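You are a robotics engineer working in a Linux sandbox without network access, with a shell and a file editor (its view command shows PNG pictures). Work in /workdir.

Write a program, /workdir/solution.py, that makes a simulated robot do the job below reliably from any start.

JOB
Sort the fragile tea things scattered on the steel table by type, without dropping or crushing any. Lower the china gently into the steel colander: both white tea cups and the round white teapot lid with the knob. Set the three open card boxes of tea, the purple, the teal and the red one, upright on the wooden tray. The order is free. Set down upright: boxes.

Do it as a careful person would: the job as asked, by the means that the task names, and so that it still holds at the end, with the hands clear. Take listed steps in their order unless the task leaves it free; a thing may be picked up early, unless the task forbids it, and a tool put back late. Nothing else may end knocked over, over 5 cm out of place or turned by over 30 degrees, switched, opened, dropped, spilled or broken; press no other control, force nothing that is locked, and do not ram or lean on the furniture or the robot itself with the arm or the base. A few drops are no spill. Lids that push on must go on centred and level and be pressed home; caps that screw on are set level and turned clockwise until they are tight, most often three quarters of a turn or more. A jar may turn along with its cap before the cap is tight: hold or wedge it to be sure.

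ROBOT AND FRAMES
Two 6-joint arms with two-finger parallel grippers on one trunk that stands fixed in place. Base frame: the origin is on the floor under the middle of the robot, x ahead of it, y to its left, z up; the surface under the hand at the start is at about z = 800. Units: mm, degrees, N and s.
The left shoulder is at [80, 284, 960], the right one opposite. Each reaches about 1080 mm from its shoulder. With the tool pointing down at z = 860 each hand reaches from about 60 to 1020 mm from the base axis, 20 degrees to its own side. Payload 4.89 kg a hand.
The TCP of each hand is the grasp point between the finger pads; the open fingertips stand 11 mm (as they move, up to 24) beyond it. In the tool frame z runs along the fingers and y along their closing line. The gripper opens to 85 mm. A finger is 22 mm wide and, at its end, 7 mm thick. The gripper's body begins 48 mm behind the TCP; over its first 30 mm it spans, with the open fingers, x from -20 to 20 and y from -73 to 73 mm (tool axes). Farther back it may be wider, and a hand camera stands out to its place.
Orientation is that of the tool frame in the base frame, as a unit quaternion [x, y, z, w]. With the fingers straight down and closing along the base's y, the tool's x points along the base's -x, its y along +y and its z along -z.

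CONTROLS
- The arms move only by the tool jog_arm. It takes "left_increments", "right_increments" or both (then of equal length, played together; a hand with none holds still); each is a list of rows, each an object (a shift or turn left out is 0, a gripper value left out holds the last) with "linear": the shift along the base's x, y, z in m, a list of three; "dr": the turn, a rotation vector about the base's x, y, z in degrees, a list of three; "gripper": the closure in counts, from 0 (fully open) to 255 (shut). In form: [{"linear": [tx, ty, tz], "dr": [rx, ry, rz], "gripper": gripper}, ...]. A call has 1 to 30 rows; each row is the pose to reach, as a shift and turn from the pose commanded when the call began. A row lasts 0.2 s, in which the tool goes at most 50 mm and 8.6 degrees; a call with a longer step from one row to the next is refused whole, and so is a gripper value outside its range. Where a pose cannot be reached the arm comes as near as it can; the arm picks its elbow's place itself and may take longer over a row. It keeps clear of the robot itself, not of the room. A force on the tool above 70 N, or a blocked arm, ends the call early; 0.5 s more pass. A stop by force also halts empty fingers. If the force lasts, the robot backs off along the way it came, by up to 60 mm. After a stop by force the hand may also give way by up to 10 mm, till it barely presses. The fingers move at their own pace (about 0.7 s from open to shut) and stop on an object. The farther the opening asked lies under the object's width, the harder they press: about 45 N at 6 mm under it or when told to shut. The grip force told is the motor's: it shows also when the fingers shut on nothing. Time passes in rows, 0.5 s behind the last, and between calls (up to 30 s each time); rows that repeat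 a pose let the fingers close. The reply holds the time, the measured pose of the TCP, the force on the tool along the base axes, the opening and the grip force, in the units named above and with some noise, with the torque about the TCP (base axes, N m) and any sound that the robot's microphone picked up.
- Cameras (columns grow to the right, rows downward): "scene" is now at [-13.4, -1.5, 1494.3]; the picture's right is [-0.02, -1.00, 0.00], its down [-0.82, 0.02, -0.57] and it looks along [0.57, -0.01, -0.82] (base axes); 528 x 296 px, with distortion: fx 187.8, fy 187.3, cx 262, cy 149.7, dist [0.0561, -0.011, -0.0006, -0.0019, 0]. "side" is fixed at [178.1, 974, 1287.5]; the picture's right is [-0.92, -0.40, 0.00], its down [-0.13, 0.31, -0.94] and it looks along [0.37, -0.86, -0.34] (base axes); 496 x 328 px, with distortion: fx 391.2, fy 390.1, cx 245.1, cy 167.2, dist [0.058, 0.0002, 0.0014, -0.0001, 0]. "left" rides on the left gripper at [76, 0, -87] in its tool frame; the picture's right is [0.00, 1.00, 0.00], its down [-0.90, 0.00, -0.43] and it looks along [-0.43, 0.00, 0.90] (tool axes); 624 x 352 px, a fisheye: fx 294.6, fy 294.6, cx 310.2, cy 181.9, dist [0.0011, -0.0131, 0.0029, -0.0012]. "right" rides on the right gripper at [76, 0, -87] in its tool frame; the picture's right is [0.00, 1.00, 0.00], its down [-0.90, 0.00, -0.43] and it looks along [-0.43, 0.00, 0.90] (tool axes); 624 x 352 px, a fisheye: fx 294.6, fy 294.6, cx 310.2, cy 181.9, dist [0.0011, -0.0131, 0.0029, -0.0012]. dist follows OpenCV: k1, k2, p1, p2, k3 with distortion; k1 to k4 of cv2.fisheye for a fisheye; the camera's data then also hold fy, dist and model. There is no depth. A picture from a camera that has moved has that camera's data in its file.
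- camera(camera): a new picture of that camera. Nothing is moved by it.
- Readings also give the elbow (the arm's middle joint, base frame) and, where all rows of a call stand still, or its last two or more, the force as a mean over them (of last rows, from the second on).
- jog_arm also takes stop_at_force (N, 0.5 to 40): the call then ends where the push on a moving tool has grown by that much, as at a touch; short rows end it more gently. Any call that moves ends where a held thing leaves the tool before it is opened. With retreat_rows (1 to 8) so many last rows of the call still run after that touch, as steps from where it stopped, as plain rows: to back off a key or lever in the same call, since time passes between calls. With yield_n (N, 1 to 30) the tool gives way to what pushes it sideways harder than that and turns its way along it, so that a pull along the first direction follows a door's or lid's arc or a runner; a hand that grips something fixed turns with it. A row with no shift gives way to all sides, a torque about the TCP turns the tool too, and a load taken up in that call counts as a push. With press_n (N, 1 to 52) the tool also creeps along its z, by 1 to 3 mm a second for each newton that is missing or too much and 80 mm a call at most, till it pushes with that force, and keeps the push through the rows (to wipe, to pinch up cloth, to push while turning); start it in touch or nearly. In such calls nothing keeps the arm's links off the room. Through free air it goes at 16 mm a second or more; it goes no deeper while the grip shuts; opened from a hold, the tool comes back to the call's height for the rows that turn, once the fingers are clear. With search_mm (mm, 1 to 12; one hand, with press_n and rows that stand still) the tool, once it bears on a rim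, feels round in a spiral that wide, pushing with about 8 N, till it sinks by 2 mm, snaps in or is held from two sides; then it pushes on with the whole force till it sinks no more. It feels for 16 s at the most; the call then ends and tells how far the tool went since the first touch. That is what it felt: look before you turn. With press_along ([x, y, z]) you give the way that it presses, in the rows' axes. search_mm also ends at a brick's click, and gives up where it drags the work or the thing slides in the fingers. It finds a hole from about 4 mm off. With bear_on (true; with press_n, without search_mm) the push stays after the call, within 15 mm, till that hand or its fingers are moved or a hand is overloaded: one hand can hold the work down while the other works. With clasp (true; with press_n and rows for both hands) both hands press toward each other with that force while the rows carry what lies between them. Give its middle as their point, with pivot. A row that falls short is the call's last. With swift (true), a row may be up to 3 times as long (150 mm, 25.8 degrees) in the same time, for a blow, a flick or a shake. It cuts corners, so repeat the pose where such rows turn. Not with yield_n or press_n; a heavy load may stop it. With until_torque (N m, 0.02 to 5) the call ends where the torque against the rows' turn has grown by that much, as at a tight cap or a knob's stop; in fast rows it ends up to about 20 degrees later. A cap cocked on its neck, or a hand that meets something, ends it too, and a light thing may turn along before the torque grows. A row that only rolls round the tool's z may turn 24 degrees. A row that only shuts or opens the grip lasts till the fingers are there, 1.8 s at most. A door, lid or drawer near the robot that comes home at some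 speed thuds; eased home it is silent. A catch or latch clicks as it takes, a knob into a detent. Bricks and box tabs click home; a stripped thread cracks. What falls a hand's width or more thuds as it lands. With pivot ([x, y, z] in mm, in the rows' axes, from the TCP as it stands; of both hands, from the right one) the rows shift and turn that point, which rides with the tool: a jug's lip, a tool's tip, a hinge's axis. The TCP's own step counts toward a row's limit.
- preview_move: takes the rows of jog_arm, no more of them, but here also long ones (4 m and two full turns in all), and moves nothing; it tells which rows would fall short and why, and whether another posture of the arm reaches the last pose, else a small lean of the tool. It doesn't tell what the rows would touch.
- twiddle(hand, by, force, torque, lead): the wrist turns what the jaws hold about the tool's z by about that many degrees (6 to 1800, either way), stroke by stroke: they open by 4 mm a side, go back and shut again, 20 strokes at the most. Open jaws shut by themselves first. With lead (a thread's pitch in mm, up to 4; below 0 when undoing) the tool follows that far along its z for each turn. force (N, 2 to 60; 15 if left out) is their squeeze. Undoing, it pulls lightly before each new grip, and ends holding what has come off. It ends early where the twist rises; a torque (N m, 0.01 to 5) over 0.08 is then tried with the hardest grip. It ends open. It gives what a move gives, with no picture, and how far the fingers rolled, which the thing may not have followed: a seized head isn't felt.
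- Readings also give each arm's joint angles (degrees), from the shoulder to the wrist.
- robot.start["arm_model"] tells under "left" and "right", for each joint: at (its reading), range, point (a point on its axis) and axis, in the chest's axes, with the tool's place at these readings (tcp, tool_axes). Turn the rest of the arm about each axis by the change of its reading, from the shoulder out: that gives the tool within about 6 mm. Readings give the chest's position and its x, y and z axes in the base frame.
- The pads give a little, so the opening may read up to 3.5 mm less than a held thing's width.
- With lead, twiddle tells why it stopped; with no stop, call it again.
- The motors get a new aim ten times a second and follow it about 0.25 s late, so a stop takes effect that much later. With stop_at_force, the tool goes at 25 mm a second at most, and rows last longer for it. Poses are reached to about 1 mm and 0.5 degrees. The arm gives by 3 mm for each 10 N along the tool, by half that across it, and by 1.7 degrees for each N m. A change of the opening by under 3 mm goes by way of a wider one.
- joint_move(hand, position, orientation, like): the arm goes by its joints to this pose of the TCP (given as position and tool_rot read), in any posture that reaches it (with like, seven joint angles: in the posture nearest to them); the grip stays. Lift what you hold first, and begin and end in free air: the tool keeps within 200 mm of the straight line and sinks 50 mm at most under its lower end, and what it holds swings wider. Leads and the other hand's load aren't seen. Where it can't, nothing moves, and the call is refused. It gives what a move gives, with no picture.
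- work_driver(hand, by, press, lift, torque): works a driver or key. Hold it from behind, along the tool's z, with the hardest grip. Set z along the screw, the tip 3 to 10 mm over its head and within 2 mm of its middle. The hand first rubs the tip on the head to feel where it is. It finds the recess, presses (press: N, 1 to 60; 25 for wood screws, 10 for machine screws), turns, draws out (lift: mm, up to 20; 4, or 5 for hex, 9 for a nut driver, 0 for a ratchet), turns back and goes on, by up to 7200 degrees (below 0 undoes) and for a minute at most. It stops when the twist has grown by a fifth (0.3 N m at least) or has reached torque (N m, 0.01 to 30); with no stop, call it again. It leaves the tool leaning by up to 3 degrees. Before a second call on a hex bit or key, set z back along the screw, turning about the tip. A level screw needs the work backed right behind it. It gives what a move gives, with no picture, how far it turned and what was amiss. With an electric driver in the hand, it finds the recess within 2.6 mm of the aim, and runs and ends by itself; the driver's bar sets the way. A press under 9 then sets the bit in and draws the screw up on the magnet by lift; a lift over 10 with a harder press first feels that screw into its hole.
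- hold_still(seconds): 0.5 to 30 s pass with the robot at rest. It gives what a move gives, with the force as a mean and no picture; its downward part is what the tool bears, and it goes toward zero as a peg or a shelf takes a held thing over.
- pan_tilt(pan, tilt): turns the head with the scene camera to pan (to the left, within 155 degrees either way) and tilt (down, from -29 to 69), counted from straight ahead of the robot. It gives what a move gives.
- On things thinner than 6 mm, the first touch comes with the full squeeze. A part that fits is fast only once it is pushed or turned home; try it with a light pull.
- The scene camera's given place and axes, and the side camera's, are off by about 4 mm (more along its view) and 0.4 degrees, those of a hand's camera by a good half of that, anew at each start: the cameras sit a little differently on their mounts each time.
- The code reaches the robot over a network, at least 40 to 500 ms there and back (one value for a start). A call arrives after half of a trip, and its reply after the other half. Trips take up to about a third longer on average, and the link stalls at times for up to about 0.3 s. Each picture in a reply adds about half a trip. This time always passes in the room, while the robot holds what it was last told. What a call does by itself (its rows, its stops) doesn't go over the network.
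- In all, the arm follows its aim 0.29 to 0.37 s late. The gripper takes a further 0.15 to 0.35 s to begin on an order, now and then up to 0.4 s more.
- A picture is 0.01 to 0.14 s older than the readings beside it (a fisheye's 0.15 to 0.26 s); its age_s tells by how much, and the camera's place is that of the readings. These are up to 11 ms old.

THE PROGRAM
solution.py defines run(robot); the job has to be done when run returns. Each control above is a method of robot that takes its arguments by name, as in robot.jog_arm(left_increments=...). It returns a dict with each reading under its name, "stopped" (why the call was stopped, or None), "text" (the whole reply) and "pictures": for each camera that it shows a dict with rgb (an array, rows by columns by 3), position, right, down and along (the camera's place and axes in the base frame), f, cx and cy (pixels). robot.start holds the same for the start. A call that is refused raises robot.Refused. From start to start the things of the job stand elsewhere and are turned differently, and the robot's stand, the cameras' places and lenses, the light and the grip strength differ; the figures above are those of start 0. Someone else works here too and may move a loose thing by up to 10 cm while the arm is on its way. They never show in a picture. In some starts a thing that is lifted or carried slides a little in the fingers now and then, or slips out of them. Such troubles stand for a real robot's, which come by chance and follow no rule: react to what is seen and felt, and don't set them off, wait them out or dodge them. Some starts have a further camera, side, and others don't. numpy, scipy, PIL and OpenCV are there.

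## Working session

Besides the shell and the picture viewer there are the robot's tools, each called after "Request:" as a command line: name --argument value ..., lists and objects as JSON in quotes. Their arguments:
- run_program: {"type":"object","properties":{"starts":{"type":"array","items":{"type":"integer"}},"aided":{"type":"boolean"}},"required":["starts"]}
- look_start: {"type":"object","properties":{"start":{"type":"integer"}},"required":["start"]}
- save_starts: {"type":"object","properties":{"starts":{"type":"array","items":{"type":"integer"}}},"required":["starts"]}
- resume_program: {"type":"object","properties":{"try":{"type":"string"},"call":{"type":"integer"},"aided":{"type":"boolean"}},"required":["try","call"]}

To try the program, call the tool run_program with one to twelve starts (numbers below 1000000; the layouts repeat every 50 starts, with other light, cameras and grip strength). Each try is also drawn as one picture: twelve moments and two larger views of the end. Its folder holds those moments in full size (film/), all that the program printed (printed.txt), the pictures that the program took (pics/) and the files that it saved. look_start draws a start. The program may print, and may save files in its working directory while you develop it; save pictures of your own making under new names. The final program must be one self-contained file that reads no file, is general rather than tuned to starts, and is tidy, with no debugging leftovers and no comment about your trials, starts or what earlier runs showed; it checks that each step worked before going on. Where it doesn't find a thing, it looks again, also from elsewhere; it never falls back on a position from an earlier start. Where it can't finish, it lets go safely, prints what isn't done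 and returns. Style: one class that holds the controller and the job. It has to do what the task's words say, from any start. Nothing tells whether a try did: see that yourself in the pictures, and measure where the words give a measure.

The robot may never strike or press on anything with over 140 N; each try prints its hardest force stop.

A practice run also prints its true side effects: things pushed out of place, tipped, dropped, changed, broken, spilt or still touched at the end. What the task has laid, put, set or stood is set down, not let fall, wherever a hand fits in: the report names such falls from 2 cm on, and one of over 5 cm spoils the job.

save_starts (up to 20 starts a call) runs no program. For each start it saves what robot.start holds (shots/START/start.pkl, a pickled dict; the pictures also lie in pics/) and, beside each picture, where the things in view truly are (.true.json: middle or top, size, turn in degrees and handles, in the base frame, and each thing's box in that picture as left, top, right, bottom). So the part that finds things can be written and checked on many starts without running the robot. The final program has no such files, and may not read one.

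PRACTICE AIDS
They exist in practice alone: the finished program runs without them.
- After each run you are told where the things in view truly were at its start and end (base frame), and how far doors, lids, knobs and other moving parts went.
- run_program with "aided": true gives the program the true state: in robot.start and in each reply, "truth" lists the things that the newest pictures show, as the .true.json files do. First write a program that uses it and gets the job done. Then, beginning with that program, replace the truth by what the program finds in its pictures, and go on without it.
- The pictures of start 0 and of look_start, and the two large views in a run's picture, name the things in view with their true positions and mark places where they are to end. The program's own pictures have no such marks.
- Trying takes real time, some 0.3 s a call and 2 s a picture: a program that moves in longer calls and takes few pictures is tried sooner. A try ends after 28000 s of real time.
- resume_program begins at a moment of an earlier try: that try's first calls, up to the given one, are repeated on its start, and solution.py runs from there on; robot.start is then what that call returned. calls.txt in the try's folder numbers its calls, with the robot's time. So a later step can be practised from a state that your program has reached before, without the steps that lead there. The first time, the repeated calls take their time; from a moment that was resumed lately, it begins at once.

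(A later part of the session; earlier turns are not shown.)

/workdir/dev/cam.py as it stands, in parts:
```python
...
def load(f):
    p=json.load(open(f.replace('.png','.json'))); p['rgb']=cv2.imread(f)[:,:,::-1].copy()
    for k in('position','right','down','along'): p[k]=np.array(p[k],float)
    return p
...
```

Request:
run_program --starts '[20,21,22,23,24,25,26,27,28,29]'

```text
start 20: the program ran to its end; ended at 336 s after 121 calls; force stops 0; side effects: none; picture: runs/015_start20/film.png
truly, at the start (base frame, mm): tea box middle [481.0, 193.0, 839.0], turned -102.0 degrees; wooden tray middle [520.0, -320.0, 831.0], turned -90.0 degrees; tea box middle [803.0, -181.0, 839.0], turned -32.0 degrees; tea box middle [440.0, 22.0, 839.0], turned 120.0 degrees; tea cup middle [818.0, 604.0, 835.0], turned 7.0 degrees; colander middle [790.0, 80.0, 862.0], turned -90.0 degrees; tea cup middle [588.0, 116.0, 835.0], turned -169.0 degrees; teapot lid middle [583.0, -16.0, 820.0], turned -174.0 degrees; measuring spoon middle [470.0, 328.0, 803.0], turned 0.0 degrees; measuring spoon middle [473.0, 399.0, 803.0], turned 0.0 degrees
truly, at the end (base frame, mm): tea box middle [519.0, -205.0, 848.0], turned -180.0 degrees; wooden tray middle [520.0, -320.0, 831.0], turned -90.0 degrees; tea box middle [524.0, -326.0, 848.0], turned 0.0 degrees; tea box middle [524.0, -446.0, 848.0], turned -178.0 degrees; tea cup middle [832.0, 93.0, 866.0], turned 7.0 degrees; colander middle [790.0, 80.0, 862.0], turned -90.0 degrees; tea cup middle [756.0, 109.0, 868.0], turned -171.0 degrees; teapot lid middle [784.0, 60.0, 842.0], turned -175.0 degrees; measuring spoon middle [470.0, 328.0, 803.0], turned 0.0 degrees; measuring spoon middle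 [473.0, 399.0, 803.0], turned 0.0 degrees
truly, parts that move: front handle of the herb box turns from 0 (shut) to 95 (open) degrees: 0 at the start, 0 to 0 on the way, 0 at the end; front handle of the second large storage box turns from 0 (shut) to 95 (open) degrees: 0 at the start, 0 to 0 on the way, 0 at the end; front handle of the first large storage box turns from 0 (shut) to 95 (open) degrees: 0 at the start, 0 to 0 on the way, 0 at the end; kettle lid turns from 0 (shut) to 82 (open) degrees: -0 at the start, -0 to -0 on the way, -0 at the end; kettle switch turns from 0 (shut) to 14 (open) degrees: 0 at the start, 0 to 0 on the way, 0 at the end; kitchen scale tare button slides from 0 (shut) to 2 (open) mm: -0 at the start, -0 to -0 on the way, -0 at the end
All the tea things are sorted.

start 21: the program ran to its end; ended at 342 s after 122 calls; force stops 0; side effects: none; picture: runs/015_start21/film.png
truly, at the start (base frame, mm): tea box middle [469.0, 198.0, 839.0], turned -43.0 degrees; wooden tray middle [548.0, -355.0, 831.0], turned 92.0 degrees; tea box middle [829.0, -164.0, 839.0], turned -21.0 degrees; tea box middle [480.0, 20.0, 839.0], turned -90.0 degrees; tea cup middle [742.0, 323.0, 835.0], turned -24.0 degrees; colander middle [840.0, 80.0, 862.0], turned -90.0 degrees; tea cup middle [633.0, 207.0, 835.0], turned 65.0 degrees; teapot lid middle [586.0, -3.0, 820.0], turned 120.0 degrees; measuring spoon middle [519.0, 328.0, 803.0], turned 0.0 degrees; measuring spoon middle [522.0, 399.0, 803.0], turned 0.0 degrees
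truly, at the end (base frame, mm): tea box middle [537.0, -234.0, 848.0], turned 3.0 degrees; wooden tray middle [548.0, -355.0, 831.0], turned 92.0 degrees; tea box middle [545.0, -370.0, 848.0], turned 2.0 degrees; tea box middle [560.0, -488.0, 848.0], turned -178.0 degrees; tea cup middle [811.0, 115.0, 868.0], turned 36.0 degrees; colander middle [840.0, 80.0, 862.0], turned -90.0 degrees; tea cup middle [884.0, 83.0, 867.0], turned 54.0 degrees; teapot lid middle [830.0, 62.0, 842.0], turned 120.0 degrees; measuring spoon middle [519.0, 328.0, 803.0], turned 0.0 degrees; measuring spoon middle [522.0, 399.0, 803.0], turned 0.0 degrees
truly, parts that move: front handle of the herb box turns from 0 (shut) to 95 (open) degrees: 0 at the start, 0 to 0 on the way, 0 at the end; front handle of the second large storage box turns from 0 (shut) to 95 (open) degrees: 0 at the start, 0 to 0 on the way, 0 at the end; front handle of the first large storage box turns from 0 (shut) to 95 (open) degrees: 0 at the start, 0 to 0 on the way, 0 at the end; kettle lid turns from 0 (shut) to 82 (open) degrees: -0 at the start, -0 to -0 on the way, -0 at the end; kettle switch turns from 0 (shut) to 14 (open) degrees: 0 at the start, 0 to 0 on the way, 0 at the end; kitchen scale tare button slides from 0 (shut) to 2 (open) mm: -0 at the start, -0 to -0 on the way, -0 at the end
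All the tea things are sorted.

start 22: the program ran to its end; ended at 382 s after 119 calls; force stops 0; side effects: none; picture: runs/015_start22/film.png
truly, at the start (base frame, mm): tea box middle [402.0, 189.0, 839.0], turned -115.0 degrees; wooden tray middle [520.0, -320.0, 831.0], turned -90.0 degrees; tea box middle [802.0, -159.0, 839.0], turned -86.0 degrees; tea box middle [409.0, 14.0, 839.0], turned -73.0 degrees; tea cup middle [650.0, 600.0, 835.0], turned 56.0 degrees; colander middle [790.0, 80.0, 862.0], turned -90.0 degrees; tea cup middle [539.0, 233.0, 835.0], turned -55.0 degrees; teapot lid middle [587.0, 54.0, 820.0], turned 114.0 degrees; measuring spoon middle [470.0, 328.0, 803.0], turned 0.0 degrees; measuring spoon middle [473.0, 399.0, 803.0], turned 0.0 degrees
truly, at the end (base frame, mm): tea box middle [514.0, -216.0, 848.0], turned -179.0 degrees; wooden tray middle [520.0, -320.0, 831.0], turned -90.0 degrees; tea box middle [515.0, -446.0, 848.0], turned -180.0 degrees; tea box middle [521.0, -327.0, 848.0], turned 0.0 degrees; tea cup middle [766.0, 118.0, 862.0], turned 58.0 degrees; colander middle [790.0, 79.0, 862.0], turned -90.0 degrees; tea cup middle [832.0, 94.0, 862.0], turned -55.0 degrees; teapot lid middle [781.0, 60.0, 842.0], turned 116.0 degrees; measuring spoon middle [470.0, 328.0, 803.0], turned 0.0 degrees; measuring spoon middle [473.0, 399.0, 803.0], turned 0.0 degrees
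truly, parts that move: front handle of the herb box turns from 0 (shut) to 95 (open) degrees: 0 at the start, 0 to 0 on the way, 0 at the end; front handle of the second large storage box turns from 0 (shut) to 95 (open) degrees: 0 at the start, 0 to 0 on the way, 0 at the end; front handle of the first large storage box turns from 0 (shut) to 95 (open) degrees: 0 at the start, 0 to 0 on the way, 0 at the end; kettle lid turns from 0 (shut) to 82 (open) degrees: -0 at the start, -0 to -0 on the way, -0 at the end; kettle switch turns from 0 (shut) to 14 (open) degrees: 0 at the start, 0 to 0 on the way, 0 at the end; kitchen scale tare button slides from 0 (shut) to 2 (open) mm: -0 at the start, -0 to -0 on the way, -0 at the end
All the tea things are sorted.

start 23: the program ran to its end; ended at 396 s after 129 calls; force stops 0; side effects: none; picture: runs/015_start23/film.png
truly, at the start (base frame, mm): tea box middle [503.0, 191.0, 839.0], turned 175.0 degrees; wooden tray middle [620.0, -320.0, 831.0], turned -90.0 degrees; tea box middle [899.0, -186.0, 839.0], turned 150.0 degrees; tea box middle [505.0, 56.0, 839.0], turned -1.0 degrees; tea cup middle [918.0, 298.0, 835.0], turned 67.0 degrees; colander middle [936.0, 53.0, 862.0], turned -95.0 degrees; tea cup middle [726.0, 262.0, 835.0], turned 167.0 degrees; teapot lid middle [651.0, 79.0, 820.0], turned 26.0 degrees; measuring spoon middle [570.0, 328.0, 803.0], turned 0.0 degrees; measuring spoon middle [573.0, 399.0, 803.0], turned 0.0 degrees
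truly, at the end (base frame, mm): tea box middle [617.0, -206.0, 848.0], turned 179.0 degrees; wooden tray middle [620.0, -320.0, 831.0], turned -90.0 degrees; tea box middle [612.0, -325.0, 848.0], turned 180.0 degrees; tea box middle [614.0, -447.0, 848.0], turned 0.0 degrees; tea cup middle [916.0, 93.0, 862.0], turned 136.0 degrees; colander middle [936.0, 53.0, 862.0], turned -95.0 degrees; tea cup middle [981.0, 51.0, 868.0], turned 158.0 degrees; teapot lid middle [926.0, 34.0, 842.0], turned 135.0 degrees; measuring spoon middle [570.0, 328.0, 803.0], turned 0.0 degrees; measuring spoon middle [573.0, 399.0, 803.0], turned 0.0 degrees
truly, parts that move: front handle of the herb box turns from 0 (shut) to 95 (open) degrees: 0 at the start, 0 to 0 on the way, 0 at the end; front handle of the second large storage box turns from 0 (shut) to 95 (open) degrees: 0 at the start, 0 to 0 on the way, 0 at the end; front handle of the first large storage box turns from 0 (shut) to 95 (open) degrees: 0 at the start, 0 to 0 on the way, 0 at the end; kettle switch turns from 0 (shut) to 14 (open) degrees: 0 at the start, 0 to 0 on the way, 0 at the end; kitchen scale tare button slides from 0 (shut) to 2 (open) mm: -0 at the start, -0 to -0 on the way, -0 at the end; kettle lid turns from 0 (shut) to 82 (open) degrees: -0 at the start, -0 to -0 on the way, -0 at the end
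All the tea things are sorted.

start 24: the program ran to its end; ended at 384 s after 121 calls; force stops 0; side effects: none; picture: runs/015_start24/film.png
truly, at the start (base frame, mm): tea box middle [535.0, 175.0, 839.0], turned 1.0 degrees; wooden tray middle [586.0, -361.0, 831.0], turned -99.0 degrees; tea box middle [902.0, -203.0, 839.0], turned -31.0 degrees; tea box middle [517.0, 8.0, 839.0], turned -94.0 degrees; tea cup middle [857.0, 324.0, 835.0], turned -90.0 degrees; colander middle [890.0, 80.0, 862.0], turned -90.0 degrees; tea cup middle [754.0, 306.0, 835.0], turned -157.0 degrees; teapot lid middle [678.0, 11.0, 820.0], turned 97.0 degrees; measuring spoon middle [570.0, 328.0, 803.0], turned 0.0 degrees; measuring spoon middle [573.0, 399.0, 803.0], turned 0.0 degrees
truly, at the end (base frame, mm): tea box middle [568.0, -356.0, 848.0], turned -9.0 degrees; wooden tray middle [586.0, -361.0, 831.0], turned -99.0 degrees; tea box middle [563.0, -488.0, 848.0], turned -9.0 degrees; tea box middle [602.0, -229.0, 848.0], turned -9.0 degrees; tea cup middle [860.0, 113.0, 868.0], turned -89.0 degrees; colander middle [890.0, 80.0, 862.0], turned -90.0 degrees; tea cup middle [934.0, 89.0, 867.0], turned -167.0 degrees; teapot lid middle [883.0, 61.0, 842.0], turned -142.0 degrees; measuring spoon middle [570.0, 328.0, 803.0], turned 0.0 degrees; measuring spoon middle [573.0, 399.0, 803.0], turned 0.0 degrees
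truly, parts that move: front handle of the herb box turns from 0 (shut) to 95 (open) degrees: 0 at the start, 0 to 0 on the way, 0 at the end; front handle of the second large storage box turns from 0 (shut) to 95 (open) degrees: 0 at the start, 0 to 0 on the way, 0 at the end; front handle of the first large storage box turns from 0 (shut) to 95 (open) degrees: 0 at the start, 0 to 0 on the way, 0 at the end; kettle lid turns from 0 (shut) to 82 (open) degrees: -0 at the start, -0 to -0 on the way, -0 at the end; kettle switch turns from 0 (shut) to 14 (open) degrees: 0 at the start, 0 to 0 on the way, 0 at the end; kitchen scale tare button slides from 0 (shut) to 2 (open) mm: -0 at the start, -0 to -0 on the way, -0 at the end
All the tea things are sorted.

start 25: the program ran to its end; ended at 358 s after 120 calls; force stops 0; side effects: none; picture: runs/015_start25/film.png
truly, at the start (base frame, mm): tea box middle [444.0, 206.0, 839.0], turned 109.0 degrees; wooden tray middle [570.0, -320.0, 831.0], turned -90.0 degrees; tea box middle [812.0, -201.0, 839.0], turned -86.0 degrees; tea box middle [448.0, 40.0, 839.0], turned -124.0 degrees; tea cup middle [758.0, 402.0, 835.0], turned 9.0 degrees; colander middle [840.0, 80.0, 862.0], turned -90.0 degrees; tea cup middle [632.0, 186.0, 835.0], turned -169.0 degrees; teapot lid middle [644.0, -30.0, 820.0], turned -90.0 degrees; measuring spoon middle [520.0, 328.0, 803.0], turned 0.0 degrees; measuring spoon middle [523.0, 399.0, 803.0], turned 0.0 degrees; rock sugar tub middle [800.0, -360.0, 835.0], turned -87.0 degrees
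truly, at the end (base frame, mm): tea box middle [569.0, -203.0, 848.0], turned 180.0 degrees; wooden tray middle [570.0, -320.0, 831.0], turned -90.0 degrees; tea box middle [572.0, -456.0, 848.0], turned 0.0 degrees; tea box middle [568.0, -335.0, 848.0], turned 180.0 degrees; tea cup middle [812.0, 118.0, 862.0], turned 13.0 degrees; colander middle [840.0, 79.0, 862.0], turned -90.0 degrees; tea cup middle [884.0, 86.0, 867.0], turned -169.0 degrees; teapot lid middle [831.0, 61.0, 842.0], turned -89.0 degrees; measuring spoon middle [520.0, 328.0, 803.0], turned 0.0 degrees; measuring spoon middle [523.0, 399.0, 803.0], turned 0.0 degrees
truly, parts that move: front handle of the herb box turns from 0 (shut) to 95 (open) degrees: 0 at the start, 0 to 0 on the way, 0 at the end; front handle of the second large storage box turns from 0 (shut) to 95 (open) degrees: 0 at the start, 0 to 0 on the way, 0 at the end; front handle of the first large storage box turns from 0 (shut) to 95 (open) degrees: 0 at the start, 0 to 0 on the way, 0 at the end; kettle lid turns from 0 (shut) to 82 (open) degrees: -0 at the start, -0 to -0 on the way, -0 at the end; kettle switch turns from 0 (shut) to 14 (open) degrees: 0 at the start, 0 to 0 on the way, 0 at the end; kitchen scale tare button slides from 0 (shut) to 2 (open) mm: -0 at the start, -0 to -0 on the way, -0 at the end
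All the tea things are sorted.

start 26: the program ran to its end; ended at 364 s after 120 calls; force stops 0; side effects: none; picture: runs/015_start26/film.png
truly, at the start (base frame, mm): tea box middle [480.0, 200.0, 839.0], turned -90.0 degrees; wooden tray middle [570.0, -320.0, 831.0], turned -90.0 degrees; tea box middle [807.0, -187.0, 839.0], turned 113.0 degrees; tea box middle [463.0, 47.0, 839.0], turned 16.0 degrees; tea cup middle [794.0, 525.0, 835.0], turned -25.0 degrees; colander middle [840.0, 80.0, 862.0], turned -90.0 degrees; tea cup middle [583.0, 235.0, 835.0], turned 51.0 degrees; teapot lid middle [635.0, 59.0, 820.0], turned -8.0 degrees; measuring spoon middle [520.0, 328.0, 803.0], turned 0.0 degrees; measuring spoon middle [523.0, 399.0, 803.0], turned 0.0 degrees
truly, at the end (base frame, mm): tea box middle [569.0, -329.0, 848.0], turned -179.0 degrees; wooden tray middle [570.0, -320.0, 831.0], turned -90.0 degrees; tea box middle [563.0, -447.0, 848.0], turned -179.0 degrees; tea box middle [573.0, -207.0, 848.0], turned 0.0 degrees; tea cup middle [885.0, 89.0, 862.0], turned -42.0 degrees; colander middle [840.0, 80.0, 862.0], turned -90.0 degrees; tea cup middle [817.0, 117.0, 867.0], turned 162.0 degrees; teapot lid middle [832.0, 61.0, 842.0], turned 11.0 degrees; measuring spoon middle [520.0, 328.0, 803.0], turned 0.0 degrees; measuring spoon middle [523.0, 399.0, 803.0], turned 0.0 degrees
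truly, parts that move: front handle of the herb box turns from 0 (shut) to 95 (open) degrees: 0 at the start, 0 to 0 on the way, 0 at the end; front handle of the second large storage box turns from 0 (shut) to 95 (open) degrees: 0 at the start, 0 to 0 on the way, 0 at the end; front handle of the first large storage box turns from 0 (shut) to 95 (open) degrees: 0 at the start, 0 to 0 on the way, 0 at the end; kettle lid turns from 0 (shut) to 82 (open) degrees: -0 at the start, -0 to -0 on the way, -0 at the end; kettle switch turns from 0 (shut) to 14 (open) degrees: 0 at the start, 0 to 0 on the way, 0 at the end; kitchen scale tare button slides from 0 (shut) to 2 (open) mm: -0 at the start, -0 to -0 on the way, -0 at the end
All the tea things are sorted.

start 27: the program ran to its end; ended at 317 s after 114 calls; force stops 0; side effects: none; picture: runs/015_start27/film.png
truly, at the start (base frame, mm): tea box middle [474.0, 250.0, 839.0], turned -135.0 degrees; wooden tray middle [570.0, -270.0, 831.0], turned -90.0 degrees; tea box middle [870.0, -108.0, 839.0], turned -156.0 degrees; tea box middle [508.0, 68.0, 839.0], turned -107.0 degrees; tea cup middle [795.0, 394.0, 835.0], turned -95.0 degrees; colander middle [840.0, 130.0, 862.0], turned -90.0 degrees; tea cup middle [653.0, 269.0, 835.0], turned 154.0 degrees; teapot lid middle [637.0, 105.0, 820.0], turned -120.0 degrees; measuring spoon middle [519.0, 378.0, 803.0], turned 0.0 degrees; measuring spoon middle [522.0, 449.0, 803.0], turned 0.0 degrees; rock sugar tub middle [800.0, -310.0, 835.0], turned -87.0 degrees
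truly, at the end (base frame, mm): tea box middle [567.0, -400.0, 848.0], turned -180.0 degrees; wooden tray middle [570.0, -270.0, 831.0], turned -90.0 degrees; tea box middle [563.0, -282.0, 848.0], turned 180.0 degrees; tea box middle [563.0, -161.0, 848.0], turned 180.0 degrees; tea cup middle [802.0, 155.0, 869.0], turned -95.0 degrees; colander middle [840.0, 130.0, 862.0], turned -90.0 degrees; tea cup middle [881.0, 150.0, 862.0], turned 151.0 degrees; teapot lid middle [834.0, 110.0, 842.0], turned -89.0 degrees; measuring spoon middle [519.0, 378.0, 803.0], turned 0.0 degrees; measuring spoon middle [522.0, 449.0, 803.0], turned 0.0 degrees
truly, parts that move: front handle of the herb box turns from 0 (shut) to 95 (open) degrees: 0 at the start, 0 to 0 on the way, 0 at the end; kettle lid turns from 0 (shut) to 82 (open) degrees: -0 at the start, -0 to -0 on the way, -0 at the end; front handle of the second large storage box turns from 0 (shut) to 95 (open) degrees: 0 at the start, 0 to 0 on the way, 0 at the end; front handle of the first large storage box turns from 0 (shut) to 95 (open) degrees: 0 at the start, 0 to 0 on the way, 0 at the end; kettle switch turns from 0 (shut) to 14 (open) degrees: 0 at the start, 0 to 0 on the way, 0 at the end; kitchen scale tare button slides from 0 (shut) to 2 (open) mm: -0 at the start, -0 to -0 on the way, -0 at the end
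All the tea things are sorted.

start 28: the program ran to its end; ended at 378 s after 124 calls; force stops 0; side effects: none; picture: runs/015_start28/film.png
truly, at the start (base frame, mm): tea box middle [430.0, 200.0, 839.0], turned -90.0 degrees; wooden tray middle [520.0, -320.0, 831.0], turned -90.0 degrees; tea box middle [799.0, -207.0, 839.0], turned -45.0 degrees; tea box middle [447.0, 33.0, 839.0], turned -103.0 degrees; tea cup middle [690.0, 418.0, 835.0], turned 50.0 degrees; colander middle [790.0, 80.0, 862.0], turned -90.0 degrees; tea cup middle [549.0, 184.0, 835.0], turned 176.0 degrees; teapot lid middle [568.0, -16.0, 820.0], turned -76.0 degrees; measuring spoon middle [469.0, 328.0, 803.0], turned 0.0 degrees; measuring spoon middle [472.0, 399.0, 803.0], turned 0.0 degrees; front handle of the herb box middle [915.0, 429.0, 897.0], turned to 0.0 degrees (shut 0.0, open 95.0)
truly, at the end (base frame, mm): tea box middle [510.0, -333.0, 848.0], turned -1.0 degrees; wooden tray middle [520.0, -320.0, 831.0], turned -90.0 degrees; tea box middle [514.0, -456.0, 848.0], turned 1.0 degrees; tea box middle [514.0, -216.0, 848.0], turned 180.0 degrees; tea cup middle [778.0, 122.0, 862.0], turned 83.0 degrees; colander middle [790.0, 80.0, 862.0], turned -90.0 degrees; tea cup middle [835.0, 91.0, 862.0], turned 174.0 degrees; teapot lid middle [783.0, 60.0, 842.0], turned -66.0 degrees; measuring spoon middle [469.0, 328.0, 803.0], turned 0.0 degrees; measuring spoon middle [472.0, 399.0, 803.0], turned 0.0 degrees
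truly, parts that move: front handle of the herb box turns from 0 (shut) to 95 (open) degrees: 0 at the start, 0 to 0 on the way, 0 at the end; front handle of the second large storage box turns from 0 (shut) to 95 (open) degrees: 0 at the start, 0 to 0 on the way, 0 at the end; front handle of the first large storage box turns from 0 (shut) to 95 (open) degrees: 0 at the start, 0 to 0 on the way, 0 at the end; kettle lid turns from 0 (shut) to 82 (open) degrees: -0 at the start, -0 to -0 on the way, -0 at the end; kettle switch turns from 0 (shut) to 14 (open) degrees: 0 at the start, 0 to 0 on the way, 0 at the end; kitchen scale tare button slides from 0 (shut) to 2 (open) mm: -0 at the start, -0 to -0 on the way, -0 at the end
All the tea things are sorted.

start 29: the program ran to its end; ended at 374 s after 122 calls; force stops 0; side effects: none; picture: runs/015_start29/film.png
truly, at the start (base frame, mm): tea box middle [515.0, 166.0, 839.0], turned 178.0 degrees; wooden tray middle [620.0, -320.0, 831.0], turned -90.0 degrees; tea box middle [876.0, -165.0, 839.0], turned -145.0 degrees; tea box middle [505.0, 38.0, 839.0], turned 134.0 degrees; tea cup middle [876.0, 581.0, 835.0], turned 82.0 degrees; colander middle [890.0, 80.0, 862.0], turned -90.0 degrees; tea cup middle [699.0, 154.0, 835.0], turned -129.0 degrees; teapot lid middle [661.0, 41.0, 820.0], turned 5.0 degrees; measuring spoon middle [570.0, 328.0, 803.0], turned 0.0 degrees; measuring spoon middle [573.0, 399.0, 803.0], turned 0.0 degrees
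truly, at the end (base frame, mm): tea box middle [616.0, -447.0, 848.0], turned -180.0 degrees; wooden tray middle [620.0, -320.0, 831.0], turned -90.0 degrees; tea box middle [612.0, -203.0, 848.0], turned -179.0 degrees; tea box middle [612.0, -331.0, 848.0], turned 179.0 degrees; tea cup middle [866.0, 118.0, 862.0], turned -165.0 degrees; colander middle [890.0, 80.0, 862.0], turned -90.0 degrees; tea cup middle [934.0, 83.0, 868.0], turned -129.0 degrees; teapot lid middle [881.0, 61.0, 842.0], turned 94.0 degrees; measuring spoon middle [570.0, 328.0, 803.0], turned 0.0 degrees; measuring spoon middle [573.0, 399.0, 803.0], turned 0.0 degrees
truly, parts that move: front handle of the herb box turns from 0 (shut) to 95 (open) degrees: 0 at the start, 0 to 0 on the way, 0 at the end; front handle of the second large storage box turns from 0 (shut) to 95 (open) degrees: 0 at the start, 0 to 0 on the way, 0 at the end; front handle of the first large storage box turns from 0 (shut) to 95 (open) degrees: 0 at the start, 0 to 0 on the way, 0 at the end; kettle switch turns from 0 (shut) to 14 (open) degrees: 0 at the start, 0 to 0 on the way, 0 at the end; kitchen scale tare button slides from 0 (shut) to 2 (open) mm: -0 at the start, -0 to -0 on the way, -0 at the end; kettle lid turns from 0 (shut) to 82 (open) degrees: -0 at the start, -0 to -0 on the way, -0 at the end
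All the tea things are sorted.
```

```bash
cd /workdir && ls runs/015_start20/film | tr '\n' ' '; ls runs/015_start20/pics/*.png | tail -8 | xargs -n1 basename | tr '\n' ' '; cat > dev/ends.py <<'EOF'
import sys,glob,os
from PIL import Image, ImageDraw
ds=sys.argv[2:]; W,H=520,210; im=Image.new('RGB',(W*3,H*((len(ds)+2)//3)))
for i,d in enumerate(ds):
    fs=sorted(glob.glob(d+'/pics/*.png'),key=lambda f:int(os.path.basename(f).split('_')[0]))[-8:]
    import json,numpy as np
    sys.path.insert(0,'/workdir/dev')
    def crop(f,p,w,h,size):
        j=json.load(open(f[:-4]+'.json')); a=np.array([j['right'],j['down'],j['along']])@(np.array(p)-j['position'])
        r=np.hypot(*a[:2]); t=np.arctan2(r,a[2]); u=j['cx']+j['f']*t*a[0]/r; v=j['cy']+j['f']*t*a[1]/r
        return Image.open(f).convert('RGB').crop((int(u-w/2),int(v-h/2),int(u+w/2),int(v+h/2))).resize(size)
    L=[f for f in fs if 'left' in f]; R=[f for f in fs if 'right' in f]
    x,y=(i%3)*W,(i//3)*H
    im.paste(crop(L[2],(850,70,880),270,270,(210,210)),(x,y)); im.paste(crop(R[3],(570,-330,840),370,250,(305,210)),(x+210,y))
    ImageDraw.Draw(im).text((x+3,y+3),d[-7:],fill=(255,255,0))
im.save(sys.argv[1])
EOF
python3 dev/ends.py /tmp/ends1.png runs/015_*
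```

```text
00_0s.png 01_36s.png 02_63s.png 03_79s.png 04_97s.png 05_118s.png 06_145s.png 07_181s.png 08_217s.png 09_241s.png 10_289s.png 11_336s.png 140_left.png 141_right.png 144_left.png 145_right.png 147_left.png 148_right.png 150_left.png 151_right.png 
```

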